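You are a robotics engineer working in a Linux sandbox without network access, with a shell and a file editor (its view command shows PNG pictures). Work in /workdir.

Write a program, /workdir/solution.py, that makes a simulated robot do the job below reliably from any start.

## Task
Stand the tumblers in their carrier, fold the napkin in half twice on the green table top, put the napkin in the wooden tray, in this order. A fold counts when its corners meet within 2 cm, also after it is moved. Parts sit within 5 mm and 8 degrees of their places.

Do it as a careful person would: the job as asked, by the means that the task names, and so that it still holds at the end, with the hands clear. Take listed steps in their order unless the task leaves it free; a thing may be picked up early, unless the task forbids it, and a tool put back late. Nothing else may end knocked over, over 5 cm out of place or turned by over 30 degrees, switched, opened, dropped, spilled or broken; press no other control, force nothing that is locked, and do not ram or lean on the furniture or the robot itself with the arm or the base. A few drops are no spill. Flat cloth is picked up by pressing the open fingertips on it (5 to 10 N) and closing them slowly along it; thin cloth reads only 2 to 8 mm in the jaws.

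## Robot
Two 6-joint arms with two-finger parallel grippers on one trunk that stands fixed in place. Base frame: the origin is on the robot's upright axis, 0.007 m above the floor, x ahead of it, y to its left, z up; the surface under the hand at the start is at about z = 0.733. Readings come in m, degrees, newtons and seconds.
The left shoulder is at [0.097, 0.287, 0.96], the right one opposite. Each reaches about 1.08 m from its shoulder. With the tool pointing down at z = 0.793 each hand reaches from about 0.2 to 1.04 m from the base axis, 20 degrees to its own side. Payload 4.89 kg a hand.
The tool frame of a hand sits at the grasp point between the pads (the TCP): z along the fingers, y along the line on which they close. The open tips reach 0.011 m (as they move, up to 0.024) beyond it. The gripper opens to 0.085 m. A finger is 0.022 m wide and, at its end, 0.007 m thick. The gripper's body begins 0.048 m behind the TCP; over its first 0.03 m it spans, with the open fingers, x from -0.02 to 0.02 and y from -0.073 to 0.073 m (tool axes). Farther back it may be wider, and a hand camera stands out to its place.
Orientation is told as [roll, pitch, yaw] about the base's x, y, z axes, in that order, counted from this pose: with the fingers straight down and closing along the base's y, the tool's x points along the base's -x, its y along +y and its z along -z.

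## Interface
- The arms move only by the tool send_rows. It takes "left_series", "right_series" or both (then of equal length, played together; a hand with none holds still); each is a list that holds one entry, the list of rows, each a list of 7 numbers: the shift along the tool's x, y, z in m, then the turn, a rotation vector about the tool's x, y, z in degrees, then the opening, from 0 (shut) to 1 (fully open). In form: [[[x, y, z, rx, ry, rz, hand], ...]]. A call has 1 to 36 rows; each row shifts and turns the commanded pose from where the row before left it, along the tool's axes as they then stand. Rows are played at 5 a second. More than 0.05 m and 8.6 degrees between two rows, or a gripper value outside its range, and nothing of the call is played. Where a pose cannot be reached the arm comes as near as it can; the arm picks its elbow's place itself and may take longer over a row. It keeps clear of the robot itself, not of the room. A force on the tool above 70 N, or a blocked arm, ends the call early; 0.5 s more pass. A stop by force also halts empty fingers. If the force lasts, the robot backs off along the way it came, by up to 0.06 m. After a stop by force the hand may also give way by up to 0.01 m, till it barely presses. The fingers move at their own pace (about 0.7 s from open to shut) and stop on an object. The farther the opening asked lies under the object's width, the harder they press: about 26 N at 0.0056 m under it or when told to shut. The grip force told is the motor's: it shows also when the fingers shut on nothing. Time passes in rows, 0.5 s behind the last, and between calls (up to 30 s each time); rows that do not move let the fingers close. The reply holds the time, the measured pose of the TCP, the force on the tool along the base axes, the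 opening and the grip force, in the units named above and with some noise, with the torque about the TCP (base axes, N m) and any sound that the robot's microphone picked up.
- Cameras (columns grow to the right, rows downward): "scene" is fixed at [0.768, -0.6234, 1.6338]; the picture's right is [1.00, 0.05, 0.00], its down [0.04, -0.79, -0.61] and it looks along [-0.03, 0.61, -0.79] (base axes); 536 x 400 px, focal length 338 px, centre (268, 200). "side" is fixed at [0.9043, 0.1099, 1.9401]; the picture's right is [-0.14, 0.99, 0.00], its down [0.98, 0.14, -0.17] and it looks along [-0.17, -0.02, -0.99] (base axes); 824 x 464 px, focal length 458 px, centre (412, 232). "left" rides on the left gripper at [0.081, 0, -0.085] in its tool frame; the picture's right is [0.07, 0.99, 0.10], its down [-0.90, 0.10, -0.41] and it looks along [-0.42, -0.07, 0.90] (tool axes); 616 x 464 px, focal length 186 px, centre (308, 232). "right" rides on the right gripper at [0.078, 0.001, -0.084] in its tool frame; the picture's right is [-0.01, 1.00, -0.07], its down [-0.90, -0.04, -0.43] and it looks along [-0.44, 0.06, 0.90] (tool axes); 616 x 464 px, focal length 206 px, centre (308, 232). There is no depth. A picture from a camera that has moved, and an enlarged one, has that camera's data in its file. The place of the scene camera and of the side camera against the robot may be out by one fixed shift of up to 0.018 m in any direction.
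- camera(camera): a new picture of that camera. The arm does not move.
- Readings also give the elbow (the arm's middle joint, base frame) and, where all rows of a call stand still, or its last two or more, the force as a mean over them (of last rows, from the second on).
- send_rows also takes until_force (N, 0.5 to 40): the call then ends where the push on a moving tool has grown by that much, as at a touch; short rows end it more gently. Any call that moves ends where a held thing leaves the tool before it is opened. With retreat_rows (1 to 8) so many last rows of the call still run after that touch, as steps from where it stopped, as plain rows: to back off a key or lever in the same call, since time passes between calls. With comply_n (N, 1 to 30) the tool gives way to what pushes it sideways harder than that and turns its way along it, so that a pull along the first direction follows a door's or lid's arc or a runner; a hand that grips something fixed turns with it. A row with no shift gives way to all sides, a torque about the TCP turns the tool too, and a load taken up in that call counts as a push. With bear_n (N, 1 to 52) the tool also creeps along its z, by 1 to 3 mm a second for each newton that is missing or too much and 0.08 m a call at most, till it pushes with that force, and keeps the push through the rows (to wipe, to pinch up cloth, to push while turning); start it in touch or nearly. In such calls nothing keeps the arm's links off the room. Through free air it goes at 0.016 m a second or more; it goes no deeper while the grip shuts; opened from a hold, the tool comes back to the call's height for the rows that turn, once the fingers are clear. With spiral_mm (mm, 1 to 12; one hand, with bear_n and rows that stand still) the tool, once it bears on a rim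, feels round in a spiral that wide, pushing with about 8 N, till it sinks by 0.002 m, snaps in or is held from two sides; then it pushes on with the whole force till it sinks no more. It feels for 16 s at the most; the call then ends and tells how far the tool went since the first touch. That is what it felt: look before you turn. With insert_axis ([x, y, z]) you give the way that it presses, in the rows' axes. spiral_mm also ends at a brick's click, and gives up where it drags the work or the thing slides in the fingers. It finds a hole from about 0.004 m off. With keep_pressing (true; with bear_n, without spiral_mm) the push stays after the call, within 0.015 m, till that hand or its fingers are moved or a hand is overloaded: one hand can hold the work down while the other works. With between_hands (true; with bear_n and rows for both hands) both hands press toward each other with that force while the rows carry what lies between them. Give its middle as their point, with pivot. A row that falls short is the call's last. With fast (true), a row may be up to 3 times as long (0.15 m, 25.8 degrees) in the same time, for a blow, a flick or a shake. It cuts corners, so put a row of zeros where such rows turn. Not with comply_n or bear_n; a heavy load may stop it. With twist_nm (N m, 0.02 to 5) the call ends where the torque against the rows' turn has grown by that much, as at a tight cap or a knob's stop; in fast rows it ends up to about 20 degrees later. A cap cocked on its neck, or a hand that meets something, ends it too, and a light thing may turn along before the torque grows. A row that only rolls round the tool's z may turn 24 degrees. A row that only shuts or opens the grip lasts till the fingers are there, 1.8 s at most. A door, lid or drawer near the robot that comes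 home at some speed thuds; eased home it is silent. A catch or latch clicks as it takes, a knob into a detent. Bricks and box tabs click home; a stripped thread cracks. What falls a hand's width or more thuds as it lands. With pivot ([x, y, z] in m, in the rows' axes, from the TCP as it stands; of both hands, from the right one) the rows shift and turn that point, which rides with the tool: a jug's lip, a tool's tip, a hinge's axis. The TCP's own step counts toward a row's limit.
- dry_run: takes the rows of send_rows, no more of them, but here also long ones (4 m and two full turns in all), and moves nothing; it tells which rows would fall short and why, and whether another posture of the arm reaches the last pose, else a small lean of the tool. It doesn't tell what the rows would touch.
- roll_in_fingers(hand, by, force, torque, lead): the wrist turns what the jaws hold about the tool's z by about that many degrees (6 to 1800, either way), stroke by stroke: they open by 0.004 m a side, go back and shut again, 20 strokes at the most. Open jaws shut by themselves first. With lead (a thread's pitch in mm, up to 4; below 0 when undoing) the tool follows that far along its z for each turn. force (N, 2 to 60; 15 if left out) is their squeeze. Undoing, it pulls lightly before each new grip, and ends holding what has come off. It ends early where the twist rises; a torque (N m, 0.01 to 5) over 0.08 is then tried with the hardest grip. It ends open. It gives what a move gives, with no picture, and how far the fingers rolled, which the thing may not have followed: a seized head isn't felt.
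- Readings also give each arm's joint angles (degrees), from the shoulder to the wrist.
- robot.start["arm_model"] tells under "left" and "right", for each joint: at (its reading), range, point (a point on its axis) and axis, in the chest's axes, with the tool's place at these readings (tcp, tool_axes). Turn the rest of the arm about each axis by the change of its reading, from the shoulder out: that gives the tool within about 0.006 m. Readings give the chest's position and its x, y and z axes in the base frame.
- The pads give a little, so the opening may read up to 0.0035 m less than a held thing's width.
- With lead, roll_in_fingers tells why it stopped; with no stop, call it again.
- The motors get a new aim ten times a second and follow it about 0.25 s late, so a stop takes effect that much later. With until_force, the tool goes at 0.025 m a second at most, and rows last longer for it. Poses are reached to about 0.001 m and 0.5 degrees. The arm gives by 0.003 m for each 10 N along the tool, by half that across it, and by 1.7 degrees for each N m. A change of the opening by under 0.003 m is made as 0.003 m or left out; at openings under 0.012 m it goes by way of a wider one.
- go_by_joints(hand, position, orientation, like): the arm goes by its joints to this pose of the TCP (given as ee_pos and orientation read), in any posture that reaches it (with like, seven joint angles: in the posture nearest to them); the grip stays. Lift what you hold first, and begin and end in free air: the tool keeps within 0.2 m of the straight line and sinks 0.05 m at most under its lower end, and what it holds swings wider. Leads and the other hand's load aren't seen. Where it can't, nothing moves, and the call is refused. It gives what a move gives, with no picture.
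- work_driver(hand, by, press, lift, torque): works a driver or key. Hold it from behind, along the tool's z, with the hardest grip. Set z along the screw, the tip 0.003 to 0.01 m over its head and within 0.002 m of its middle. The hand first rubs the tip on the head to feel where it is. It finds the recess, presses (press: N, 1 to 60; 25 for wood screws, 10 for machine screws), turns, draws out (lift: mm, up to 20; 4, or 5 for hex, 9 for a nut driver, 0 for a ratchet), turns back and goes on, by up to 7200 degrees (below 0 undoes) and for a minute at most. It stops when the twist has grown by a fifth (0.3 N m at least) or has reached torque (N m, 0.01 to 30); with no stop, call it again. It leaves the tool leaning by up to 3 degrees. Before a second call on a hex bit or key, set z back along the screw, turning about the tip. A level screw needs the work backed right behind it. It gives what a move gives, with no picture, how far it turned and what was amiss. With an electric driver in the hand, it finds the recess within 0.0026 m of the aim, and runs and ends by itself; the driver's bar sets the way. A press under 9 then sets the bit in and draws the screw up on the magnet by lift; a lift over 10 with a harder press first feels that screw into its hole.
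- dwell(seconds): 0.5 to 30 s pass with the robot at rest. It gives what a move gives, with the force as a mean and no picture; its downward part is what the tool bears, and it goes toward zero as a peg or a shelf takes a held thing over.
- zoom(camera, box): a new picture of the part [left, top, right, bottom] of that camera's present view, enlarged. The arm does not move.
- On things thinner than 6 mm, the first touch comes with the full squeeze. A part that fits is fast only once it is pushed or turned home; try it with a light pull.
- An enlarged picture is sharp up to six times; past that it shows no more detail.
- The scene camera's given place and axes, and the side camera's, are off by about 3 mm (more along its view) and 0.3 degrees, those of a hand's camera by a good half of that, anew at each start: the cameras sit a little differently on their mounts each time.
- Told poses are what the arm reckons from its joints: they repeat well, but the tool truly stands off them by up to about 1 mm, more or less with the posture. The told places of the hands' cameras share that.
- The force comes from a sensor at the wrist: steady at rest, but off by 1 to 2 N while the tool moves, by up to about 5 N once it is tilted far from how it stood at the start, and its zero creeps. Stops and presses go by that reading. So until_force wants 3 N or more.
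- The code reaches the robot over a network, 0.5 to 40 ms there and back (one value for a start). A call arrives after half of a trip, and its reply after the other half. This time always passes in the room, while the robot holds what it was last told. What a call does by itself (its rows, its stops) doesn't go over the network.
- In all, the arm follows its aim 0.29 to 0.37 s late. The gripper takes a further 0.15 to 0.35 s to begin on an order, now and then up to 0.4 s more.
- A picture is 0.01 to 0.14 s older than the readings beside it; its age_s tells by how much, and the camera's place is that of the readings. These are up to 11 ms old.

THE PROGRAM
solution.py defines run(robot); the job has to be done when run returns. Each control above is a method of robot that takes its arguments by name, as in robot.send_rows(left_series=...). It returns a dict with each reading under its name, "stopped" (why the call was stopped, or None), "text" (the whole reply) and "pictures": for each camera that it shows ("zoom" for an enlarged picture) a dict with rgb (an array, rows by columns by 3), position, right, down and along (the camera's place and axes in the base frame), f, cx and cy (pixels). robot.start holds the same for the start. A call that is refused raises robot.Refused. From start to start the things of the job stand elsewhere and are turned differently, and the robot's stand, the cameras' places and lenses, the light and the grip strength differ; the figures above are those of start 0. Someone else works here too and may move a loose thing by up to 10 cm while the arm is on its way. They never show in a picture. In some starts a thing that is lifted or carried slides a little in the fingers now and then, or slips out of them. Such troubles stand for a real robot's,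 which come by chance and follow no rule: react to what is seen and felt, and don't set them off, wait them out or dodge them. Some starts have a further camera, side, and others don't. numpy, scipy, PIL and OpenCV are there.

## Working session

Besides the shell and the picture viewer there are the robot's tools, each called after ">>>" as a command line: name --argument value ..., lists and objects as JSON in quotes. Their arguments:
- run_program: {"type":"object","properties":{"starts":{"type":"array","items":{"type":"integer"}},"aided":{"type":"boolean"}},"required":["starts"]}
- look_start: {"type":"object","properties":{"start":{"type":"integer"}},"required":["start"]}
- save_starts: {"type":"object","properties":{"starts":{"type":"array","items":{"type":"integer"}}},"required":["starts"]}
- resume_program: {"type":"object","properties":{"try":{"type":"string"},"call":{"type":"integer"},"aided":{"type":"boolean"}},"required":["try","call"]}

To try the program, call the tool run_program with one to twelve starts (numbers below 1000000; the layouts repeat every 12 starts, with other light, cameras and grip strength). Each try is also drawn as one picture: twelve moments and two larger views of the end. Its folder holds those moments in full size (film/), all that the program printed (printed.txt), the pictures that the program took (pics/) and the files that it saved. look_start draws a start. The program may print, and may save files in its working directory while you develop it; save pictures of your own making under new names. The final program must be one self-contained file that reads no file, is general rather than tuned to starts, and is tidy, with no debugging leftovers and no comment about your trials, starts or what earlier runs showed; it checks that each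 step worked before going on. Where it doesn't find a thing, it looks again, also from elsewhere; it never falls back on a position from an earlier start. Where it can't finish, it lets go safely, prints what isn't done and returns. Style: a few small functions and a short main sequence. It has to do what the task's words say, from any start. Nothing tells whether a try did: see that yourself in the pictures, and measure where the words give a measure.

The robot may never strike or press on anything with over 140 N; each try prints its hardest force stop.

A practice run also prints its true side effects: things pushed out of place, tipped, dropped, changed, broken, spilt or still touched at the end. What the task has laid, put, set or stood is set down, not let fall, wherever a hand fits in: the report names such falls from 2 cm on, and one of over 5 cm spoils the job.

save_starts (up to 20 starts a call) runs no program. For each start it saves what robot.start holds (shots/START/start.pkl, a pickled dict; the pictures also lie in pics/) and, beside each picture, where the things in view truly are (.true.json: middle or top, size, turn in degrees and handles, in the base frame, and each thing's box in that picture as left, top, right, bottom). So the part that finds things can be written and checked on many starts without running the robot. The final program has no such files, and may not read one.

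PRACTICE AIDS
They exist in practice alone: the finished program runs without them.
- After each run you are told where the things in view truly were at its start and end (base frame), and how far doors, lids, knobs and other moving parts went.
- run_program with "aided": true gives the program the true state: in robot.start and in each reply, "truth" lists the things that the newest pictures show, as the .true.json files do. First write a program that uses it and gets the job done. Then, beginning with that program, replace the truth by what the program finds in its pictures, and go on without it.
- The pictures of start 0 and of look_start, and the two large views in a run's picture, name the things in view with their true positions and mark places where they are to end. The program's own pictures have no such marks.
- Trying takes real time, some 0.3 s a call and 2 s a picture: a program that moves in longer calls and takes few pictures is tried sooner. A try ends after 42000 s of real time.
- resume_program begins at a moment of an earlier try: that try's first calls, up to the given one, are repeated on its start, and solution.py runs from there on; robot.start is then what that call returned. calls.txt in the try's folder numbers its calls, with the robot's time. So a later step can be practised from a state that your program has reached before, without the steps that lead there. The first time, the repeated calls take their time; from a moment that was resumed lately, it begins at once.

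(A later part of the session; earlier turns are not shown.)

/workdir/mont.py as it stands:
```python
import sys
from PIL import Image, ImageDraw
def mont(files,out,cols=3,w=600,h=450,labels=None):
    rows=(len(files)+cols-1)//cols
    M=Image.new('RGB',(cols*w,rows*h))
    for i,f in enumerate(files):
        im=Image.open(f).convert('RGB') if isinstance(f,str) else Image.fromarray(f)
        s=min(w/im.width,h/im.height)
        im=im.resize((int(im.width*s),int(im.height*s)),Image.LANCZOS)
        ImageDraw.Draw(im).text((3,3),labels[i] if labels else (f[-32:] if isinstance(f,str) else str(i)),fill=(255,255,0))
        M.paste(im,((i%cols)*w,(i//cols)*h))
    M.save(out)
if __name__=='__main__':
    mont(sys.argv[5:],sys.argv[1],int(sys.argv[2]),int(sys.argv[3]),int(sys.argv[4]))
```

```bash
cd /workdir && cat src/b_vision.py
```

```text
# ---------------------------------------------------------------- seeing

def hand_boxes(width):
    """One half (y > 0) of the hand as boxes in tool axes; the first five show in its camera."""
    w, t = width / 2, tip_reach(width)
    return np.array([
        [[-0.011, w, t - 0.04], [0.011, w + 0.008, t]],
        [[-0.011, w, t - 0.04], [0.011, w + 0.016, t - 0.024]],
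        [[-0.02, w - 0.012, -0.07], [0.02, w + 0.013, t - 0.039]],
        [[-0.014, w, -0.07], [0.014, w + 0.031, t - 0.04]],
        [[-0.02, 0, -0.078], [0.02, 0.073, -0.048]],
        [[0, 0, -0.13], [0.11, 0.045, -0.062]],
        [[-0.07, 0, -0.2], [0.045, 0.07, -0.085]],
    ])


class View:
    """A picture as tints: red, blue and brightness, each relative to the table's green."""

    def __init__(self, rgb, place, axes, f, centre, pose):
        self.place, self.axes, self.f, self.centre = place, axes, f, np.array(centre)
        logs = np.log(cv2.GaussianBlur(rgb.astype(np.float32), (0, 0), 0.7) + 4)
        self.tint = np.dstack([logs[..., 0] - logs[..., 1], logs[..., 2] - logs[..., 1], logs.mean(2)])
        hidden = np.zeros(rgb.shape[:2], np.uint8)
        for box in hand_boxes(pose.width)[:5]:
            for side in (1, -1):
                corners = np.array(np.meshgrid(*box.T)).reshape(3, -1).T * [1, side, 1]
                outline = self.pixels(pose.tcp + corners @ pose.axes.T).clip(-4000, 4000)
                cv2.fillConvexPoly(hidden, cv2.convexHull(outline.astype(np.int32)), 1)
        self.tint[ndimage.binary_dilation(hidden, iterations=5)] = np.nan
        top = self.sample(at(grid([0.3, place[1]], [0.3, 0.4], 0.008), 0))
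        green = top[(top[..., 0] + top[..., 1] < -0.15) & (top[..., 1] < -0.03) & (top[..., 0] < 0.12)]
        self.tint -= np.median(green, 0) if len(green) else np.nan

    def pixels(self, points):
        rays = (points - self.place) @ self.axes.T
        return self.centre - 0.5 + self.f * rays[..., :2] / np.maximum(rays[..., 2:], 1e-3)

    def sample(self, points):
        """The tints seen at these points; NaN where they are out of sight."""
        where = self.pixels(points).astype(np.float32).reshape(-1, points.shape[-2], 2)
        seen = cv2.remap(self.tint, where, None, cv2.INTER_LINEAR, borderValue=(np.nan,) * 3)
        return seen.reshape(points.shape)


def grid(centre, half, cell):
    spans = [np.arange(c - h, c + h, cell) for c, h in zip(centre, np.broadcast_to(half, 2))]
    return np.stack(np.meshgrid(*spans, indexing="ij"), -1)


def circle(centre, radius, z, count=36):
    return at(np.asarray(centre)[..., None, :] + radius * unit(np.arange(count) * 360 / count), z)


def is_green(tint):
    return (abs(tint[..., 0]) < 0.2) & (tint[..., 0] + tint[..., 1] < 0.25)


def is_steel(tint):
    return (abs(tint[..., 0] + tint[..., 1] - 0.52) < 0.25) & (abs(tint[..., 0] - tint[..., 1]) < 0.17)


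def is_blue(tint):
    return tint[..., 1] - tint[..., 0] > 0.4


def is_warm(tint):
    return (tint[..., 0] > 0.3) & (tint[..., 0] - tint[..., 1] > 0.1)


def largest(mask, weight=None):
    """The connected part of the mask that holds the most weight."""
    labels, count = ndimage.label(mask)
    if not count:
        return mask
    return labels == 1 + np.argmax(ndimage.sum(mask if weight is None else weight, labels, range(1, count + 1)))


def find_edge(view):
    """The point of the table's near edge that lies abreast of the camera."""
    cells = grid([0, view.place[1]], [0.16, 0.4], 0.001)[:, ::8]
    tint = view.sample(at(cells, 0))
    top = ndimage.binary_opening(is_green(tint), np.ones((12, 1)))
    first, columns = top.argmax(0), np.arange(top.shape[1])
    points = cells[first, columns][(first > 8) & is_warm(tint[first - 8, columns])]
    if len(points) < 20:
        return None
    fit = optimize.least_squares(lambda line: np.polyval(line, points[:, 1]) - points[:, 0],
                                 [0, np.median(points[:, 0])], loss="soft_l1", f_scale=0.001)
    return np.array([np.polyval(fit.x, view.place[1]), view.place[1]])


# Proportions of the tea set for a carrier 0.2 m wide; its real size is measured.
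PLATE_R, PLATE_Z, HOLE_R, RING_R, SEAT_Z, KNOB_Z = 0.1, 0.028, 0.0263, 0.066, 0.004, 0.119
RIM_R, RIM_Z, FOOT_R, LYING = 0.0275, 0.071, 0.021, 86
ROUND = unit(np.arange(0, 360, 10))

Carrier = namedtuple("Carrier", "x y turn size")
Tumbler = namedtuple("Tumbler", "place tilt mouth")
TeaSet = namedtuple("TeaSet", "carrier free loose places view")


def holes(carrier):
    return np.array(carrier[:2]) + RING_R * carrier.size * unit(carrier.turn + np.arange(0, 360, 60))


def contrast(view, measure, centres, radius, z, blur):
    """How much the measure is higher just inside these circles than just outside them."""
    inner, outer = (measure(view.sample(circle(centres, radius + side, z))) * 1.0 for side in (-blur, blur))
    return np.nan_to_num(np.clip(inner - outer, -1, 1)).mean(-1)


def carrier_match(view, carrier, blur):
    k = carrier.size
    plate = contrast(view, lambda t: np.clip(2 * (t[..., 1] - t[..., 0]), 0, 1.6) / 1.6, carrier[:2], PLATE_R * k, PLATE_Z * k, blur)
    empty = contrast(view, lambda t: np.where(is_blue(t), -3 * t[..., 2], np.nan), holes(carrier), HOLE_R * k, PLATE_Z * k, blur)
    full = contrast(view, is_steel, holes(carrier), RIM_R * k, (RIM_Z + SEAT_Z) * k, blur + 0.001)
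    return 3 * plate + np.maximum(empty, 0.5 * full).sum()


def stencil(outline):
    """Weights that add up what lies inside an outline (in cells) and take off what lies just round it."""
    reach = int(1.25 * abs(outline).max()) + 1
    inner, outer = (cv2.fillConvexPoly(np.zeros((2 * reach + 1,) * 2), np.int32(16 * (scale * outline + reach)), 1, shift=4).T
                    for scale in (0.98, 1.25))
    return inner / inner.sum() - (outer - inner) / (outer - inner).sum()


def find_shapes(view, test, cells, shapes, least):
    """Yield middle and number of the level shapes (outline, height) that pass the colour test, the clearest first."""
    cell = cells[1, 0, 0] - cells[0, 0, 0]
    tints = {z: view.sample(at(cells, z)) for z in {z for _, z in shapes}}
    passed = {z: np.where(np.isnan(tint[..., 0]), 0.4, test(tint)) for z, tint in tints.items()}
    matches = np.array([cv2.filter2D(passed[z], -1, stencil(outline / cell), borderType=cv2.BORDER_CONSTANT)
                        for outline, z in shapes]).reshape(len(shapes), -1)
    cells = cells.reshape(-1, 2)
    which, where = np.nonzero(matches > least)
    sights = (cells[where] - view.place[:2]) / (1 - np.array([z for _, z in shapes])[which, None] / view.place[2])
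    scores = matches[which, where]
    while scores.any():
        i = scores.argmax()
        yield cells[where[i]], which[i]
        scores[np.linalg.norm(sights - sights[i], axis=1) < 0.045] = 0


def find_tumblers(view, size, cells):
    """The tumblers, be they upright, upside down or on their side."""
    mouths = range(0, 360, 10)
    flank = np.array([[1, RIM_R], [-1, FOOT_R], [-1, -FOOT_R], [1, -RIM_R]]) * [RIM_Z / 2, 0.85] * size
    shapes = [(ROUND * radius * size, RIM_Z * size) for radius in (RIM_R, FOOT_R)]
    shapes += [(flank @ unit(np.array([mouth, mouth + 90])), 0.035 * size) for mouth in mouths]
    ways = [(0, 0), (180, 0)] + [(LYING, mouth) for mouth in mouths]
    return [Tumbler(place, *ways[i]) for place, i in find_shapes(view, is_steel, cells, shapes, 0.55)]


def bare_room(view, cells):
    """How far each cell lies from anything that is not the bare table top."""
    bare = np.pad(ndimage.median_filter(is_green(view.sample(at(cells, 0))), 3), 1)
    return ndimage.distance_transform_edt(bare)[1:-1, 1:-1] * (cells[1, 0, 0] - cells[0, 0, 0])


def find_carrier(view):
    cells = grid([0.33, view.place[1]], [0.33, 0.6], 0.003)
    guesses = [Carrier(*centre, turn, size) for size in (0.85, 0.93, 1.01, 1.1, 1.2)
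               for centre, _ in islice(find_shapes(view, is_blue, cells, [(ROUND * PLATE_R * size, PLATE_Z)], 0.2), 1)
               for turn in range(0, 60, 5)]
    if not guesses:
        return None
    carrier = max(guesses, key=lambda guess: carrier_match(view, guess, 0.007))
    for blur in (0.007, 0.004, 0.002):
        simplex = np.array(carrier) + np.eye(5, 4) * blur * [1, 1, 800, 8]
        fit = optimize.minimize(lambda c: -carrier_match(view, Carrier(*c), blur), carrier, method="Nelder-Mead",
                                options={"initial_simplex": simplex, "maxfev": 120})
        carrier = Carrier(*fit.x)
    return carrier if -fit.fun > 2 else None


def near(places, place, within):
    return [other for other in places if np.linalg.norm(other - place) < within]


def find_tea_set(view):
    """The carrier, its open holes, the tumblers still to go in and the places of all tumblers."""
    carrier = find_carrier(view)
    if carrier is None:
        return None
    cells = grid([0.3, carrier.y - 0.1], [0.32, 0.6], 0.002)
    table = cv2.convexHull(np.float32([*cells[largest(bare_room(view, cells) > 0.004)], *holes(carrier)]))
    tumblers = [tumbler for tumbler in find_tumblers(view, carrier.size, cells)
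                if cv2.pointPolygonTest(table, tuple(tumbler.place), True) > -0.005]
    upright = [tumbler.place for tumbler in tumblers if not tumbler.tilt]
    free = [hole for hole in holes(carrier) if not near(upright, hole, 0.008)]
    loose = [tumbler for tumbler in tumblers if tumbler.tilt or not near(holes(carrier), tumbler.place, 0.008)]
    return TeaSet(carrier, free, loose[:len(free)], [tumbler.place for tumbler in tumblers], view) if loose or not free else None


def redness(tint):
    return np.nan_to_num(tint[..., 0] + 0.6 * tint[..., 1])


def cloth_mask(tint, cells, floor=0.0, fringe=8):
    """The reddest thing in sight: its checks, with the pale lines between and round them."""
    red, off_table = redness(tint), cells[..., 0] < 0.003
    reddest = np.percentile(np.append(red[(red > 0.6) & ~off_table], 0.9), 92)
    checks = ndimage.binary_opening(red > np.maximum(0.66 * reddest, off_table * (reddest + floor) / 2))
    between = ndimage.binary_closing(checks, np.ones((11, 11)))
    around = (ndimage.distance_transform_edt(~checks) < fringe) & is_warm(tint) & ~off_table
    return largest(ndimage.binary_fill_holes(between | around), checks) & checks.any()


def find_napkin(view, cells=None, fringe=8):
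    """The points that the napkin covers, on the table top and a little beyond its edge."""
    if cells is None:
        cells = grid([0.26, view.place[1]], [0.34, 0.7], 0.002)
    floor = redness(view.sample(at(grid([-0.045, view.place[1]], [0.02, 0.3], 0.005), 0)))
    cloth = cloth_mask(view.sample(at(cells, 0.003)), cells, np.percentile(floor, 70), fringe)
    return cells[cloth] if cloth.sum() > 150 else None


def find_lane(view):
    """The y, as near the robot's middle as may be, at which there is room to turn the napkin."""
    cells = grid([0.19, view.place[1]], [0.13, 0.6], 0.002)
    tint = view.sample(at(cells, 0.003))
    clear = (is_green(tint) | ndimage.binary_dilation(cloth_mask(tint, cells), iterations=2)).mean(0) > 0.9
    room = ndimage.distance_transform_edt(np.pad(clear, 1))[1:-1] * 0.002
    return cells[0, np.argmax(np.minimum(room, 0.215) - 0.01 * abs(cells[0, :, 1])), 1] if room.max() > 0.16 else None


TRAY_Z = 0.02

Square = namedtuple("Square", "centre turn sides")


def frame_round(points):
    """The rectangle round the points that lies along most of their outline."""
    hull = cv2.convexHull(points.astype(np.float32))[:, 0].astype(float)
    edges = (hull - np.roll(hull, 1, 0)).T
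    turns = np.arange(-45, 45, 0.25)
    votes = np.exp(-(wrap(turns[:, None] - bearing(edges), 90) / 5) ** 2) @ np.hypot(*edges)
    axes = unit(turns[votes.argmax()] + np.array([0, 90]))
    low, high = (hull @ axes.T).min(0), (hull @ axes.T).max(0)
    return Square((low + high) / 2 @ axes, turns[votes.argmax()], high - low)


def corner(points, turn, signs):
    """The outermost corner on the side given by the signs of two axes, turned by turn."""
    axes = unit(turn + np.array([0, 90])) * np.array(signs)[:, None]
    out = points @ axes.T
    close = np.linalg.norm(out - out[out.sum(1).argmax()], axis=1) < 0.025
    return out[close].max(0) @ axes


def find_tray(view):
    cells = grid([0.303, view.place[1]], [0.3, 0.6], 0.002)
    tint = view.sample(at(cells, TRAY_Z))
    wood = is_warm(tint) & ~ndimage.binary_dilation(cloth_mask(tint, cells), iterations=2)
    wood = largest(ndimage.binary_opening(ndimage.binary_fill_holes(wood), np.ones((7, 7))))
    if wood.sum() < 5000:
        return None
    tray = frame_round(cells[wood])
    return tray if wood.sum() * 0.002 ** 2 > 0.85 * tray.sides.max() ** 2 else None
```

```bash
cd /workdir && cat src/d_tumblers.py dev/wrap.py dev/n1.py; cat ng.sh lg.sh nap.py
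```

```text
# ---------------------------------------------------------------- the tumblers

HAND, LIFT = "left", 0.105
QUARTER_TURN = (35 - LYING, 35)


def obstacles(tea, but=None):
    """Points on the carrier and on the tumblers' rims."""
    centre, k = tea.carrier[:2], tea.carrier.size
    knob = [circle(centre, 0.011 * k, z * k, 8) for z in KNOB_Z - np.array([0, 0.012, 0.024])]
    rims = [circle(place, RIM_R * k, (RIM_Z + SEAT_Z) * k, 24) for place in tea.places if place is not but]
    return np.concatenate([circle(centre, PLATE_R * k, PLATE_Z * k), *knob, *rims])


def clearance(pose, points):
    """The least distance between the hand and these points; below 0 where they meet."""
    boxes, points = hand_boxes(pose.width)[:, None], (points - pose.tcp) @ pose.axes
    points[:, 1] = abs(points[:, 1])
    out = np.maximum(boxes[:, :, 0] - points, points - boxes[:, :, 1])
    return (np.linalg.norm(np.maximum(out, 0), axis=2) + np.minimum(out.max(2), 0)).min()


def by_rim(foot, size, yaw, hold, spare):
    """The pose with the fingers on both sides of an upright tumbler; a hold is a lean and a depth past the rim."""
    axes, across = attitude(yaw, hold[0]), 2 * RIM_R * size
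    return tips(foot + UP * RIM_Z * size + axes[:, 2] * hold[1], axes, across + spare, across)


def by_waist(place, size, lying, axes):
    across = (RIM_R + FOOT_R) * size
    return tips(at(place, (across if lying else RIM_Z * size) / 2) + axes[:, 2] * 0.01, axes, across + 0.028, across)


def roomiest(rig, foot, size, points, holds, spare):
    """The merit, yaw and hold with which the hand best fits round a tumbler that stands there."""
    options = []
    for hold in holds:
        for yaw in range(-120, 121, 6):
            pose = by_rim(foot, size, yaw, hold, spare)
            if rig.reaches(HAND, pose) and rig.reaches(HAND, shifted(pose, UP * 0.11)):
                room = min(clearance(shifted(pose, UP * up), points) for up in (0, 0.02))
                options.append((min(room, 0.01) + 0.3 * hold[1] - 1.2e-4 * abs(hold[0]) - 1e-5 * abs(yaw), yaw, hold))
    return max(options, default=(-1, 0, holds[0]))


def bare_spot(rig, tea, tumbler):
    """A place on the table with room to set a tumbler down and turn it over."""
    cells = grid([0.15, tea.carrier.y], [0.2, 0.45], 0.005)
    room, points = bare_room(tea.view, cells)[::4, ::4], obstacles(tea, tumbler.place)
    options = []
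    for spot, bare in zip(cells[::4, ::4][room > 0.04], room[room > 0.04]):
        poses = [by_waist(spot, tea.carrier.size, True, attitude(0, lean)) for lean in QUARTER_TURN]
        if all(rig.reaches(HAND, pose) for pose in poses):
            merit = min(0.09, bare, *[clearance(pose, points) + 0.04 for pose in poses])
            options.append((merit - 0.02 * np.linalg.norm(spot - tea.carrier[:2]), *spot))
    if not options:
        raise Trouble("there is no bare place for the tumbler")
    return max(options)[1:]


def shut_on(rig, across):
    rig.grip([HAND], across - 0.016, rows=2)
    if not rig.holds(HAND):
        raise Trouble("the tumbler is not between the fingers")


def lift(rig):
    rig.go({HAND: rig.within_reach(HAND, shifted(rig.pose(HAND), UP * LIFT))}, step=0.02)
    if not rig.holds(HAND):
        raise Trouble("the tumbler slipped from the fingers")


def carry(rig, carrier, pose):
    """Take the held tumbler round the carrier's knob to above the pose."""
    centre = np.array(carrier[:2])
    start, end = ([np.linalg.norm(p.tcp[:2] - centre), bearing(p.tcp[:2] - centre), p.tcp[2], yaw_of(p)]
                  for p in (rig.pose(HAND), shifted(pose, UP * LIFT)))
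    end[1] = start[1] + wrap(end[1] - start[1])
    way = [Pose(at(centre + radius * unit(angle), z), spin("z", yaw - end[3]) @ pose.axes, rig.width[HAND])
           for radius, angle, z, yaw in np.linspace(start, end, 9)[1:]]
    rig.go(*[{HAND: rig.within_reach(HAND, point)} for point in way], step=0.03)


def lower(rig, pose, start=0.055):
    """Bring the held tumbler down to the pose until it touches; returns how much too high that is."""
    pose = pose._replace(width=rig.width[HAND])
    rig.go({HAND: shifted(pose, UP * start)}, step=0.02)
    rig.move({HAND: shifted(pose, UP * -0.008)}, step=0.005, until_force=5)
    return rig.pose(HAND).tcp[2] - pose.tcp[2]


def release(rig, width):
    rig.grip([HAND], width, rows=2)
    rig.go({HAND: shifted(rig.pose(HAND), UP * 0.09)}, step=0.02)


def pick_tumbler(rig, place, size, yaw, hold):
    pose = by_rim(at(place, 0), size, yaw, hold, 0.02)
    rig.travel(HAND, shifted(pose, UP * 0.12), shifted(pose, UP * (hold[1] + 0.03)))
    tumblers = find_tumblers(rig.look(HAND), size, grid(place, 0.06, 0.001))
    seen = near([tumbler.place for tumbler in tumblers if not tumbler.tilt], place, 0.014)
    if not seen:
        raise Trouble("the tumbler is no longer where it was")
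    pose = shifted(pose, at(seen[0] - place, 0))
    rig.go({HAND: shifted(pose, UP * (hold[1] + 0.012))})
    rig.go({HAND: pose}, until_force=6)
    shut_on(rig, 2 * RIM_R * size)
    lift(rig)


def seat_tumbler(rig, carrier, hole, yaw, hold):
    pose = by_rim(at(hole, SEAT_Z), carrier.size, yaw, hold, 0.007)
    carry(rig, carrier, pose)
    if carrier_match(rig.look(HAND), carrier, 0.004) < 2:
        seen = near(holes(seek(rig, HAND, find_carrier, [carrier.x + 0.02, carrier.y], 0.32, "carrier")), hole, 0.015)
        if not seen:
            raise Trouble("the carrier is no longer where it was")
        pose = shifted(pose, at(seen[0] - hole, 0))
        carry(rig, carrier, pose)
    if not rig.holds(HAND) or lower(rig, pose) > 0.019:
        raise Trouble("the tumbler did not go into its hole")
    release(rig, pose.width)


def plan_tumbler(rig, tea, tumblers):
    """The farthest clear hole, the tumbler that is easiest to take, and how to hold it at both."""
    k = tea.carrier.size
    hole = max(tea.free, key=lambda hole: hole[0] - len(near(tea.places, hole, 0.055 * k)))
    options = []
    for hold in [(lean, depth) for lean in range(-30, 31, 5) for depth in (0.018, 0.028)]:
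        options.append(roomiest(rig, at(hole, SEAT_Z), k, obstacles(tea), [hold], 0.007))
    for _, hole_yaw, hold in sorted(options, reverse=True):
        picks = [roomiest(rig, at(t.place, 0), k, obstacles(tea, t.place), [hold], 0.02) for t in tumblers]
        i = np.argmax([pick[0] - 0.01 * np.linalg.norm(t.place - hole) for pick, t in zip(picks, tumblers)])
        if picks[i][0] > 0:
            return tumblers[i], picks[i][1], hole, hole_yaw, hold
    raise Trouble("the hand fits round no tumbler")


def right_tumbler(rig, tea, tumbler):
    """Take a fallen tumbler to a bare spot and give it a quarter turn toward upright."""
    k, spot = tea.carrier.size, bare_spot(rig, tea, tumbler)
    cells = grid(tumbler.place, 0.07, 0.001)
    tumbler = seek(rig, HAND, lambda view: next(iter(find_tumblers(view, k, cells)), None), tumbler.place + [0.03, 0], 0.3, "tumbler")
    lying, yaw = tumbler.tilt == LYING, wrap(tumbler.mouth, 180)
    grips = [by_waist(tumbler.place, k, lying, spin("y", -lean) @ attitude(yaw)) for lean in range(0, 31, 3)]
    pose = next((pose for pose in grips if rig.reaches(HAND, pose)), grips[-1])
    rig.travel(HAND, shifted(pose, UP * 0.15), shifted(pose, UP * 0.08))
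    if not rig.move({HAND: pose}, until_force=5):
        rig.move({HAND: shifted(rig.pose(HAND), UP * 0.008)})
    shut_on(rig, 2 * FOOT_R * k)
    lift(rig)
    pose = by_waist(spot, k, lying, spin("z", -yaw) @ pose.axes)
    carry(rig, tea.carrier, pose)
    lower(rig, pose)
    if tumbler.tilt:
        before, after = QUARTER_TURN if wrap(tumbler.mouth) == yaw else QUARTER_TURN[::-1]
        rig.grip([HAND], pose.width, rows=2)
        rig.go({HAND: by_waist(spot, k, lying, attitude(0, before))})
        shut_on(rig, 2 * FOOT_R * k)
        rig.rise([HAND], 0.075)
        lower(rig, by_waist(spot, k, not lying, attitude(0, after)), 0.035)
    release(rig, pose.width)


def stand_tumbler(rig):
    """Bring one more tumbler toward its place; true once all stand in the carrier."""
    tea = seek(rig, HAND, find_tea_set, [0.24, 0.36], 0.58, "tea set")
    if not tea.free:
        return True
    upright = [tumbler for tumbler in tea.loose if not tumbler.tilt]
    if not upright:
        return right_tumbler(rig, tea, tea.loose[0])
    tumbler, yaw, hole, hole_yaw, hold = plan_tumbler(rig, tea, upright)
    try:
        pick_tumbler(rig, tumbler.place, tea.carrier.size, yaw, hold)
        seat_tumbler(rig, tea.carrier, hole, hole_yaw, hold)
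    finally:
        if rig.holds(HAND):
            aside = by_rim(at(bare_spot(rig, tea, tumbler), 0), tea.carrier.size, 0, hold, 0.02)
            rig.rise([HAND], aside.tcp[2] + LIFT)
            carry(rig, tea.carrier, aside)
            lower(rig, aside)
            release(rig, aside.width)




# ======================= dev wrapper =======================
import pickle, time, traceback, sys
np.set_printoptions(precision=4,suppress=True,linewidth=220)
LOG=open('log.txt','w')
def log(*a): print(*a,file=LOG,flush=True)
class Spy:
    def __init__(s,r): s.r=r; s.start=r.start; s.Refused=r.Refused; s.truth=r.start.get('truth'); s.n=0
    def __getattr__(s,name):
        f=getattr(s.r,name)
        def g(**kw):
            t=time.time(); rep=f(**kw); s.n+=1
            if rep.get('truth'): s.truth=rep['truth']
            who='/'.join([x.name for x in traceback.extract_stack()[:-1] if x.name not in ('move','go','run','<module>','<listcomp>','<dictcomp>','<lambda>','attempt') and 'solution' in x.filename][-3:])
            if name=='send_rows':
                extra=[l for l in rep['text'].split('\n') if not l.startswith(('time','left_','right_','chest')) and 'joints allow' not in l]
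                hs=[h for h in SIDE if h+'_series' in kw]
                log('#%d t%.1f r%.1f'%(s.n,rep['time'],time.time()-t),who,{k:v for k,v in kw.items() if 'series' not in k} or '',*['%s %s F%s w%.4f'%(h[0],RIG[0].local(rep[h+'_ee_pos']),rep[h+'_force'],rep[h+'_grip_width']) for h in hs],('STOP '+str(rep['stopped'])) if rep['stopped'] else '',extra or '')
            return rep
        return g
RIG=[]; VIEWS=[]; TAG=['']
_init=Rig.__init__
def _i(s,robot): _init(s,robot); RIG[:]=[s]
Rig.__init__=_i
_look=Rig.view
def true(name):
    rig=RIG[0]; out=[]
    for t in rig.robot.truth or []:
        if t['name']==name:
            t=dict(t)
            for k in ('centre','top','own_corners'):
                if k in t: t[k]=rig.local(t[k])
            if 'yaw' in t: t['yaw']-=bearing(rig.axes[:,0])
            out.append(t)
    return out
def _l(s,hand,shot):
    v=_look(s,hand,shot); n=s.robot.n; cv2.imwrite('v%03d.png'%n,shot['rgb'][:,:,::-1])
    who=[x.name for x in traceback.extract_stack()[:-1] if x.name[0] not in '<_' and x.name!='look' and 'solution' in x.filename][-3:]
    VIEWS.append(dict(n=n,tag=TAG[0],zoom=shot['f']>s.robot.start['pictures'][hand]['f']*1.05,hand=hand,who=who,place=v.place,axes=v.axes,f=v.f,centre=v.centre,origin=s.origin.copy(),frame=s.axes.copy(),pose=tuple(s.pose(hand)),gap=s.gap(hand),
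        truth={k:true(k) for k in ('napkin','steel tea tumbler','tumbler carrier','wooden tray','green table top')}))
    pickle.dump(VIEWS,open('views.pkl','wb'))
    nap=true('napkin')
    log('#%d LOOK'%n,hand,*who,('NAP '+str((nap[0]['own_corners']*1000).round().astype(int).tolist())) if nap and 'tumbler' not in str(who) else '')
    return v
Rig.view=_l
def NOTE(*a): log('NOTE',*[str(x).replace('np.float64','').replace('array','') for x in a])
SNAPS=True
def SNAP(tag,y,x=0.12,rad=0.3):
    rig=RIG[0]; r=rig.robot
    if not (SNAPS and r.truth): return
    cam='scene' if tag in('hang','half') or 'side' not in r.start['pictures'] else 'side'
    c=r.start['pictures'][cam]; d=rig.origin+rig.axes@[x,y,0.06]-c['position']; z=d@c['along']
    u=c['cx']+c['f']*(d@c['right'])/z; v=c['cy']+c['f']*(d@c['down'])/z; q=c['f']*rad/z; H,W=c['rgb'].shape[:2]
    rep=r.zoom(camera=cam,box=[int(max(0,u-q)),int(max(0,v-q*.75)),int(min(W,u+q)),int(min(H,v+q*.75))])
    cv2.imwrite('d%03d_%s.jpg'%(r.n,tag),rep['pictures']['zoom']['rgb'][:,:,::-1]); nap=true('napkin')
    log('#%d SNAP'%r.n,tag,('NAP '+str((nap[0]['own_corners']*1000).round().astype(int).tolist())) if nap else '')
_run=run
def run(robot):
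    try: _run(Spy(robot))
    except Exception as e:
        log(traceback.format_exc()); print('ERR',repr(e))

# ---- experiment: napkin only
def _run(robot):
    rig=Rig(robot); find_table(rig); park(rig,'left'); do_napkin(rig); print('DONE')
#!/bin/bash
# ng.sh RUNDIR [pattern] [width]: napkin events
./lg.sh $1 "${2:-NOTE lane}" 300 | grep "NOTE\|SNAP\|STOP\|\['\|LOOK right.*\(lay_over\|see_napkin\|put_in_tray\)" | sed 's/LOOK right [a-z_]* //; s/Square(centre=//g' | uniq -f1| cut -c1-${3:-150}
#!/bin/bash
# lg.sh RUNDIR FROM_PATTERN [width]: compact log from the first line matching the pattern
sed -n "/$2/,\$p" runs/$1/log.txt | grep -v '^  \|^Traceback' | sed 's/  */ /g; s/\[ /[/g; s/, /,/g; s/0\.\([0-9][0-9][0-9]\)[0-9]\( \|\]\)/.\1\2/g; s/STOP stopped in row [0-9]* ([a-z ]*): the force on the tool changed.*/TOUCH/; s/ r[0-9.]* / /' | cut -c1-${3:-170}
# nap.py RUNPREFIX [cols] [tags] : montage of napkin-stage pictures, one block per start
import sys
from vlib import *
from mont import mont
cols=int(sys.argv[2]) if len(sys.argv)>2 else 8
only=sys.argv[3].split(',') if len(sys.argv)>3 else None
fs=[];lab=[]
for d in sorted(sum([glob.glob('runs/%s*'%p) for p in sys.argv[1].split(',')],[])):
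    V=views(d); n0=min([v['n'] for v in V if 'napkin' in str(v['who']) or 'fold' in str(v['who'])]+[9999])
    V=[v for v,w in zip(V,V[1:]+[dict(zoom=False)]) if not w['zoom']]
    L=[(v['n'],v['file'],[w for w in v['who'] if w!='seek'][-1]) for v in V if v['n']>n0]+[(int(f.split('/d')[-1][:3]),f,f[:-4].split('_')[-1]) for f in glob.glob(d+'/d*.jpg')]
    L=[x for x in sorted(L) if not only or x[2] in only or str(x[0]) in only]
    pad=(-len(L)%cols) if len(sys.argv)<5 else 0
    fs+=[x[1] for x in L]+[np.zeros((3,4,3),np.uint8)]*pad; lab+=['%s #%d %s'%(d[-3:],x[0],x[2]) for x in L]+['']*pad
mont(fs,'v/a.png',cols,1800//cols,1350//cols,lab)
```

```bash
cd /workdir && ls runs | tail -20; cat src_013/e_napkin.py; for d in runs/016*; do echo == $d; ./ng.sh $(basename $d) "NOTE lane" 140 | grep -v gaps; done | head -80
```

```text
014_start156
014_start157
014_start158
014_start159
014_start160
014_start161
014_start162
014_start163
014_start164
015_start147
015_start156
015_start163
015_start165
015_start166
015_start167
016_start147
016_start149
016_start156
016_start163
016_start164
# ---------------------------------------------------------------- the napkin

OVERHANG, STAND_OFF, INSET = 0.022, 0.004, 0.019
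BITE = OVERHANG - STAND_OFF


def see_napkin(rig, near_y, height=0.45):
    return seek(rig, "right", find_napkin, [0.42 * height, near_y], height, "napkin")


def slide(rig, presses, centre, *steps):
    """Press open fingers on the cloth and move it; each step is its centre's place and its turn."""
    def poses(place, turn, z):
        about = spin("z", turn)
        return {hand: tips(at(place, z) + about @ at(spot - centre, 0), attitude(yaw + turn), 0.076)
                for hand, (spot, yaw) in presses.items()}

    rig.go(poses(centre, 0, 0.14), poses(centre, 0, 0.03))
    free = rig.push(presses)
    rig.go(poses(centre, 0, 0.004), step=0.01)
    for _ in range(5):
        rig.grip(presses, 0.076, rows=3, bear_n=5)
        if min(rig.push(presses) - free) > 2.5:
            break
    z = np.mean([rig.pose(hand).tcp[2] for hand in presses]) - tip_reach(0.076)
    path, last = [], np.array([*centre, 0])
    for place, turn in steps:
        path += list(np.linspace(last, [*place, turn], 2 + int(abs(turn - last[2]) / 7))[1:])
        last = path[-1]
    rig.move(*[poses(point[:2], point[2], z) for point in path], step=0.015, bear_n=5)
    rig.rise(presses, 0.12)


def hem(spots, z, lean, width=0.0, splay=0.0):
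    """Both hands side by side, each with one finger over and one under the cloth's edge."""
    return {hand: tips(at(spot, z), spin("y", -lean) @ spin("x", -side * splay) @ attitude(-90 * side), width, 0)
            for (hand, side), spot in zip(SIDE.items(), spots)}


def take_overhang(rig, poses):
    """Shut the fingers on what stands out over the table's edge."""
    def opened(by):
        return {hand: shifted(pose, by)._replace(width=0.043) for hand, pose in poses.items()}

    rig.go(opened([-0.05, 0, 0.14]), opened([-0.05, 0, 0]))
    rig.go(opened([0, 0, 0]), step=0.015)
    rig.grip(poses, 0.02)
    rig.grip(poses, 0, rows=2)
    rig.go({hand: shifted(pose, UP * 0.02) for hand, pose in poses.items()})
    NOTE("gaps", [rig.gap(hand) for hand in poses])


def let_go(rig, hands, heading=0):
    """Open a little and draw the lower finger out from under the cloth."""
    rig.grip(hands, 0.01, rows=2)
    rig.move({hand: shifted(rig.pose(hand), at(-0.045 * unit(heading), 0.01)) for hand in hands}, step=0.008)
    rig.rise(hands, 0.12)


def fold(rig, lane, length, width):
    """Lift the overhanging edge, draw the far edge up onto the table and lay the one on the other."""
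    splay = 15 if width < 0.25 else 0
    across = np.array([[0, width / 2 - INSET], [0, INSET - width / 2]])
    hang, half = length - BITE, length / 2 - BITE

    def held(x, z, lean=30):
        return hem(across + [x, lane], z, lean, 0, splay)

    take_overhang(rig, held(-STAND_OFF, 0.002, 65))
    rig.go(held(0.03, 0.09, 45), held(0.06, 0.25), held(0.02, hang + 0.03), held(-0.06, hang + 0.03),
           held(-0.06, hang - 0.07), step=0.025)
    SNAP("hang", lane)
    crease = 0.03 + length / 2
    rig.go(held(crease + 0.057, half), step=0.02)
    SNAP("half", lane)
    rig.go(held(crease, half - 0.005), held(crease - 0.4 * half, 0.85 * half, 22), step=0.015)
    goals = []
    for (hand, side), offset in zip(SIDE.items(), across):
        cloth = find_napkin(rig.look(hand), grid(offset + [0.063, lane], [0.06, 0.08], 0.002))
        if cloth is None:
            raise Trouble("the napkin's lower half is not to be seen")
        goals.append(corner(cloth, 0, [-1, side]) + [BITE, -side * INSET])
    NOTE("goals", goals)
    goals = np.array(goals)
    goals[:, 1] = across[:, 1] + goals[:, 1].mean()
    start = across + [crease, lane]
    rig.go(*[hem(start + (goals - start) * np.sin(t), 0.013 + (half - 0.018) * np.cos(t) ** 1.3, 25 + 30 * np.sin(t), 0, splay)
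             for t in np.linspace(0.6, 1.57, 6)], step=0.015)
    let_go(rig, SIDE)
    park(rig, "left")


def first_fold(rig, lane):
    cloth = see_napkin(rig, lane, 0.55)
    shape = frame_round(cloth)
    left, right = (corner(cloth, shape.turn, [-1, side]) for side in (1, -1))
    middle, width, turn = (left + right) / 2, np.linalg.norm(left - right), bearing(left - right) - 90
    presses = {hand: (middle + 0.05 * unit(turn) + side * (width / 2 - 0.07) * unit(turn + 90), turn) for hand, side in SIDE.items()}
    slide(rig, presses, middle, ([-OVERHANG, lane], -turn))
    NOTE("seen", [corner(find_napkin(rig.look(hand)), 0, [-1, side]) for hand, side in SIDE.items()])
    fold(rig, lane, shape.sides[0] - 0.005, width - 0.003)


def second_fold(rig, lane):
    strip = frame_round(see_napkin(rig, lane, 0.35))
    NOTE("strip", strip)
    length, turn = strip.sides[1], 90 - strip.turn
    middle = [length / 2 + 0.015, lane]
    slide(rig, {"right": (strip.centre, strip.turn)}, strip.centre, (middle, 0), (middle, turn))
    cloth = see_napkin(rig, lane)
    strip = frame_round(cloth)
    left, right = (corner(cloth, strip.turn, [-1, side]) for side in (1, -1))
    NOTE("strip", strip, left, right)
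    middle, width = (left + right) / 2, np.linalg.norm(left - right)
    slide(rig, {"right": (middle + 0.055 * unit(strip.turn), strip.turn)}, middle, ([-OVERHANG, lane], -strip.turn))
    cloth = find_napkin(rig.look("right"))
    NOTE("seen", [corner(cloth, 0, [-1, side]) for hand, side in SIDE.items()])
    fold(rig, lane, strip.sides[0] - 0.005, width - 0.003)


def lay_in_tray(rig, lane):
    hand = "right"
    tray = seek(rig, hand, find_tray, [0.25, lane - 0.35], 0.45, "tray")
    cloth = see_napkin(rig, lane, 0.35)
    square = frame_round(cloth)
    NOTE("square", square, tray)
    tip = corner(cloth, square.turn, [-1, -1]) - square.centre
    half, bite = np.linalg.norm(tip), 0.033
    slide(rig, {hand: (square.centre, 45)}, square.centre, ([half + 0.01, lane], wrap(180 - bearing(tip))),
          ([half - bite - STAND_OFF, lane], wrap(180 - bearing(tip))))
    NOTE("seen", corner(find_napkin(rig.look("right")), 45, [-1, 1]))
    heading = wrap(tray.turn + 45 - 20, 90) + 20

    def held(spot, z, lean, heading=heading):
        return {hand: tips(at(spot, z), spin("z", heading) @ spin("y", -lean) @ attitude(-90), 0)}

    def along(distance):
        return tray.centre + distance * unit(heading)

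    hang = 2 * half - bite
    take_overhang(rig, held([-STAND_OFF, lane], 0.003, 65, 0))
    rig.go(held([0.04, lane], 0.1, 70, 0), held([0.12, lane], hang + 0.05, 80, 0), held(along(half + 0.02), hang + 0.04, 80), step=0.02)
    SNAP("hang", lane - 0.2)
    rig.go(held(along(half + 0.02), hang, 80), held(along(half - 0.06), hang - 0.035, 80),
           held(along(bite - half + 0.015), 0.06, 60), held(along(bite - half), 0.018, 45), step=0.015)
    let_go(rig, [hand], heading)
    cloth = seek(rig, hand, find_napkin, tray.centre, 0.35, "napkin")
    NOTE("end", frame_round(cloth))


== runs/016_start147
NOTE lane 0.023283916670228777 0.3607716687414403
#26 see_napkin seek NAP [[60,184,0],[78,-173,3],[334,45,2],[417,184,0]]
NOTE shape ([0.2406,.007]),turn=(0.5),sides=([0.3608,.358])) 0.8184980196038175
NOTE seen [[-0.02,.197],[-0.018,-.154]]
#46 first_fold lay_over NAP [[138,199,152],[137,-154,152],[48,-160,0],[44,196,0]]
NOTE ends [([0.046 ,.198]),([0.048 ,-.157])]
NOTE lean 55
#48 SNAP half NAP [[50,199,20],[52,-154,20],[50,-159,0],[44,196,0]]
#55 see_napkin seek NAP [[40,199,1],[39,-155,1],[45,-160,0],[41,195,0]]
NOTE shape ([0.1297,.019]),turn=(-0.5),sides=([0.1826,.361])) 0.9729133493523782
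#64 see_napkin seek NAP [[12,-56,1],[363,-69,1],[367,-63,0],[16,-54,0]]
NOTE shape ([0.1939,.026]),turn=(-2.5),sides=([0.3571,.182])) 0.9571518745075707
NOTE seen [[-0.02,.111],[-0.022,-.064]]
#79 SNAP hang NAP [[27,-66,160],[223,-65,1],[227,-60,0],[27,-64,156]]
#81 second_fold lay_over NAP [[27,-66,160],[223,-65,1],[227,-60,0],[27,-64,156]]
NOTE ends [([0.228 ,.108]),([0.228 ,-.065])]
NOTE lean 30
#83 SNAP half NAP [[219,-66,28],[217,-66,1],[221,-61,0],[217,-64,27]]
#85 t125.2 second_fold/lay_over/let_go l [0.24 .095 0.032 ] F[0.1,0.7,0.4] w.009 r [0.235 -.053 .031] F[0.8,0.0,-0.1] w.009 ['right hand out
#86 t126.3 lay_over/let_go/rise l [.241 .095 .119] F[1.2,0.8,0.2] w.009 r [.232 -.054 .075] F[1.0,-0.1,-0.3] w.009 ['right hand out of reach
#87 t127.1 lay_over/let_go/rise l [.239 .095 .119] F[0.6,0.8,-0.1] w.009 r [.232 -.054 .086] F[0.9,0.4,-0.4] w.009 ['right hand out of reach
#88 t128.1 lay_over/let_go/rise {'until_force': 10} l [.239 .095 .119] F[0.6,0.3,-0.7] w.009 r [.231 -.054 0.097 ] F[1.0,0.2,-0.7] w.009 ['r
NOTE TROUBLE a hand did not get to its place
#90 t130.3 persist/free_hands/rise l [.238 .095 .160] F[0.7,0.9,-0.5] w.022 ['left hand out of reach,approached as far as the arm can: row 2
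#91 t131.2 persist/free_hands/rise l [.237 .096 .169] F[0.9,0.2,-0.3] w.022 ['left hand out of reach,approached as far as the arm can: row 1
#92 t132.0 persist/free_hands/rise {'until_force': 10} l [.237 .096 .171] F[0.2,0.5,-0.7] w.022 ['left hand out of reach,approached as far a
== runs/016_start149
NOTE lane -0.08697326088603008 0.3580576923989237
#26 see_napkin seek NAP [[61,81,1],[61,-273,1],[417,-265,8],[266,47,4]]
NOTE shape ([0.2381,-0.094 ]),turn=(0.5),sides=([0.357 ,.352])) 0.8662950245185713
NOTE seen [[-0.024,0.087],[-0.024,-.264]]
#46 first_fold lay_over NAP [[137,89,150],[136,-264,152],[37,-266,1],[39,85,6]]
NOTE ends [([0.042,0.088]),([0.038 ,-.265])]
NOTE lean 55
#48 SNAP half NAP [[47,89,20],[42,-264,21],[38,-266,1],[40,85,6]]
#55 see_napkin seek NAP [[27,90,2],[26,-266,2],[28,-265,1],[28,86,1]]
NOTE shape ([0.1166,-.087]),turn=(-0.25),sides=([0.1797,0.358 ])) 0.9879853057751675
#64 see_napkin seek NAP [[17,-178,2],[372,-173,2],[372,-172,1],[21,-178,1]]
NOTE shape ([0.1948,-.085]),turn=(0.5),sides=([0.3551,.180])) 0.9836417724792496
NOTE seen [[-0.024,-.000],[-0.026,-.176]]
#79 SNAP hang NAP [[27,-177,159],[225,-179,2],[226,-176,1],[27,-176,156]]
#81 second_fold lay_over NAP [[27,-177,159],[225,-179,2],[226,-176,1],[27,-176,155]]
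NOTE ends [([0.226 ,.000]),([0.226 ,-.177])]
NOTE lean 15
#83 SNAP half NAP [[214,-177,33],[219,-179,1],[220,-177,1],[212,-176,30]]
#85 t124.0 second_fold/lay_over/let_go l [.248 -.013 .035] F[-1.7,-0.2,-1.0] w.009 r [.253 -.165 .037] F[0.8,-1.5,0.4] w.009 ['left hand out
#86 t125.0 lay_over/let_go/rise l [.246 -.012 .077] F[-1.4,0.3,-1.1] w.009 r [.253 -.165 .120] F[1.7,-2.4,-0.1] w.009 ['left hand out of rea
#87 t125.8 lay_over/let_go/rise l [.245 -.012 .088] F[-1.8,0.1,-0.7] w.009 r [.253 -.165 0.12 ] F[1.4,-2.1,-0.7] w.009 ['left hand out of re
#88 t126.8 lay_over/let_go/rise {'until_force': 10} l [.244 -.011 .098] F[-1.4,0.3,-1.1] w.009 r [.252 -.164 .119] F[1.6,-2.1,-0.7] w.009 ['
NOTE TROUBLE a hand did not get to its place
#90 t128.8 persist/free_hands/rise l [.243 -.011 .118] F[-1.4,0.4,-0.7] w.022 ['left hand out of reach,approached as far as the arm can: row
#91 t129.6 persist/free_hands/rise l [.242 -0.011 0.129 ] F[-1.1,0.3,-0.9] w.022 ['left hand out of reach,approached as far as the arm can: 
#92 t130.5 persist/free_hands/rise {'until_force': 10} l [.240 -.010 .136] F[-1.1,0.3,-1.2] w.022 ['left hand out of reach,approached as far
== runs/016_start156
NOTE lane 0.05858024609447832 0.36400000005960464
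#26 see_napkin seek NAP [[65,245,0],[66,-107,0],[423,-106,0],[422,246,0]]
NOTE shape ([0.245 ,.069]),turn=(0.0),sides=([0.362,0.354])) 0.9772762791651972
NOTE seen [[-0.022,0.235],[-0.024,-.114]]
#45 first_fold lay_over NAP [[140,236,152],[137,-116,155],[44,-121,0],[40,232,0]]
NOTE ends [([0.042,0.234]),([0.046 ,-.121])]
NOTE lean 55
#47 SNAP half NAP [[47,232,19],[49,-120,21],[44,-122,0],[41,232,0]]
#54 see_napkin seek NAP [[31,232,1],[41,-123,1],[40,-122,0],[31,231,0]]
NOTE shape ([0.1243,.056]),turn=(1.5),sides=([0.1804,.358])) 0.9828084176496283
#63 see_napkin seek NAP [[22,-36,1],[378,-21,1],[376,-21,0],[23,-35,0]]
NOTE shape ([0.1947,.060]),turn=(2.25),sides=([0.3573,0.18 ])) 0.9844826906459938
NOTE seen [[-0.022,.142],[-0.022,-.027]]
#78 SNAP hang NAP [[28,-30,157],[229,-26,1],[229,-25,0],[27,-29,159]]
#80 second_fold lay_over NAP [[28,-30,157],[229,-26,1],[229,-25,0],[27,-29,159]]
NOTE ends [([0.228 ,.153]),([0.228 ,-.026])]
NOTE lean 25
#82 SNAP half NAP [[216,-22,25],[229,-24,1],[229,-22,0],[216,-22,27]]
#84 t129.5 second_fold/lay_over/let_go l [.239 .137 .033] F[0.3,-0.7,0.2] w.010 r [.233 -.007 .033] F[-0.9,0.6,-0.2] w.010 ['right hand out 
#85 t130.7 lay_over/let_go/rise l [.239 .137 .120] F[1.1,-0.8,0.3] w.010 r [.231 -.008 .076] F[-0.5,0.8,-0.8] w.010 ['right hand out of reac
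#86 t131.6 lay_over/let_go/rise l [.239 .137 .120] F[0.9,-0.8,-0.1] w.010 r [0.231 -.009 .087] F[-0.3,0.4,-0.4] w.010 ['right hand out of re
#87 t132.7 lay_over/let_go/rise {'until_force': 10} l [.239 .137 .119] F[0.9,-0.5,-0.2] w.010 r [.229 -.008 .098] F[-0.7,0.3,-0.8] w.010 ['r
NOTE TROUBLE a hand did not get to its place
#91 t137.3 persist/free_hands/rise r [0.228 -.009 .118] F[-0.1,1.0,-0.7] w.021 ['right hand out of reach,approached as far as the arm can: r
#92 t138.2 persist/free_hands/rise r [.226 -.010 .138] F[-0.1,0.9,-0.3] w.021 ['right hand out of reach,approached as far as the arm can: ro
```

```bash
cd /workdir && for d in runs/016_start163 runs/016_start164; do echo == $d; ./ng.sh $(basename $d) "NOTE lane" 140 | grep -v "gaps\|rise"; done; python3 nap.py 016_start163,016_start164 4 lay_over,half,see_napkin,hang
```

```text
== runs/016_start163
NOTE lane -0.09197023976111252 0.36657945749959503
#26 see_napkin seek NAP [[81,54,1],[85,-298,1],[442,-294,1],[438,59,1]]
NOTE shape ([0.2662,-.119]),turn=(0.25),sides=([0.368 ,.356])) 0.9698331728096178
NOTE seen [[-0.026,.082],[-0.024,-.268]]
#45 first_fold lay_over NAP [[139,83,156],[138,-269,153],[29,-258,2],[48,95,2]]
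NOTE ends [([0.048 ,.089]),([0.028 ,-.277])]
NOTE lean 55
#47 SNAP half NAP [[52,82,21],[33,-271,21],[30,-258,1],[42,91,2]]
#54 see_napkin seek NAP [[6,77,1],[29,-273,2],[30,-259,1],[34,93,2]]
NOTE shape ([0.1089,-.087]),turn=(2.75),sides=([0.1867,.367])) 0.9493095183156203
#63 see_napkin seek NAP [[31,-196,1],[385,-169,2],[372,-168,1],[17,-167,2]]
NOTE shape ([0.2 ,-.093]),turn=(2.75),sides=([0.3702,.187])) 0.9483881223175158
NOTE seen [[-0.028,-.008],[-0.026,-.184]]
#78 SNAP hang NAP [[26,-185,162],[223,-181,2],[210,-179,1],[22,-152,174]]
#80 second_fold lay_over NAP [[26,-185,162],[223,-181,2],[210,-179,1],[22,-152,174]]
NOTE ends [([0.23 ,-.007]),([0.226 ,-.181])]
NOTE lean 15
#82 SNAP half NAP [[213,-185,31],[222,-180,3],[210,-179,0],[214,-150,44]]
#84 t123.8 second_fold/lay_over/let_go l [.234 -.018 .034] F[0.3,0.5,0.0] w.010 r [.240 -.170 .035] F[1.7,-0.5,-0.6] w.010 ['left hand out o
NOTE TROUBLE a hand did not get to its place
== runs/016_start164
NOTE lane 0.0008780889355228805 0.36800000444054604
#26 see_napkin seek NAP [[60,158,0],[59,-194,0],[417,-194,0],[416,159,0]]
NOTE shape ([0.2441,-.017]),turn=(0.25),sides=([0.3683,.356])) 0.9704533944605003
NOTE seen [[-0.024,.177],[-0.028,-.172]]
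#46 first_fold lay_over NAP [[140,180,155],[138,-172,158],[57,-186,0],[38,166,0]]
NOTE ends [([0.04 ,.168]),([0.058 ,-.187])]
NOTE lean 55
#48 SNAP half NAP [[44,168,21],[58,-184,23],[57,-187,0],[38,166,0]]
#55 see_napkin seek NAP [[36,169,1],[53,-186,1],[56,-187,0],[37,166,0]]
NOTE shape ([0.136 ,-.005]),turn=(2.75),sides=([0.1818,0.361 ])) 0.9771790454137296
#64 see_napkin seek NAP [[23,-93,1],[377,-86,1],[377,-83,0],[24,-91,0]]
NOTE shape ([0.202 ,.000]),turn=(1.0),sides=([0.3591,.182])) 0.9783768283972147
NOTE seen [[-0.024,.085],[-0.024,-.088]]
#79 SNAP hang NAP [[26,-88,164],[219,-87,0],[220,-83,0],[25,-86,163]]
#81 second_fold lay_over NAP [[26,-88,163],[219,-87,0],[220,-83,0],[25,-86,163]]
NOTE ends [([0.224 ,.090]),([0.222 ,-.085])]
NOTE lean 10
#83 SNAP half NAP [[206,-82,28],[217,-81,0],[219,-76,0],[206,-80,31]]
#85 t124.8 second_fold/lay_over/let_go l [0.242 .077 0.036 ] F[0.8,0.8,0.4] w.010 r [.236 -0.071 .035] F[-0.4,0.0,-0.2] w.010 ['right hand o
NOTE TROUBLE a hand did not get to its place
```

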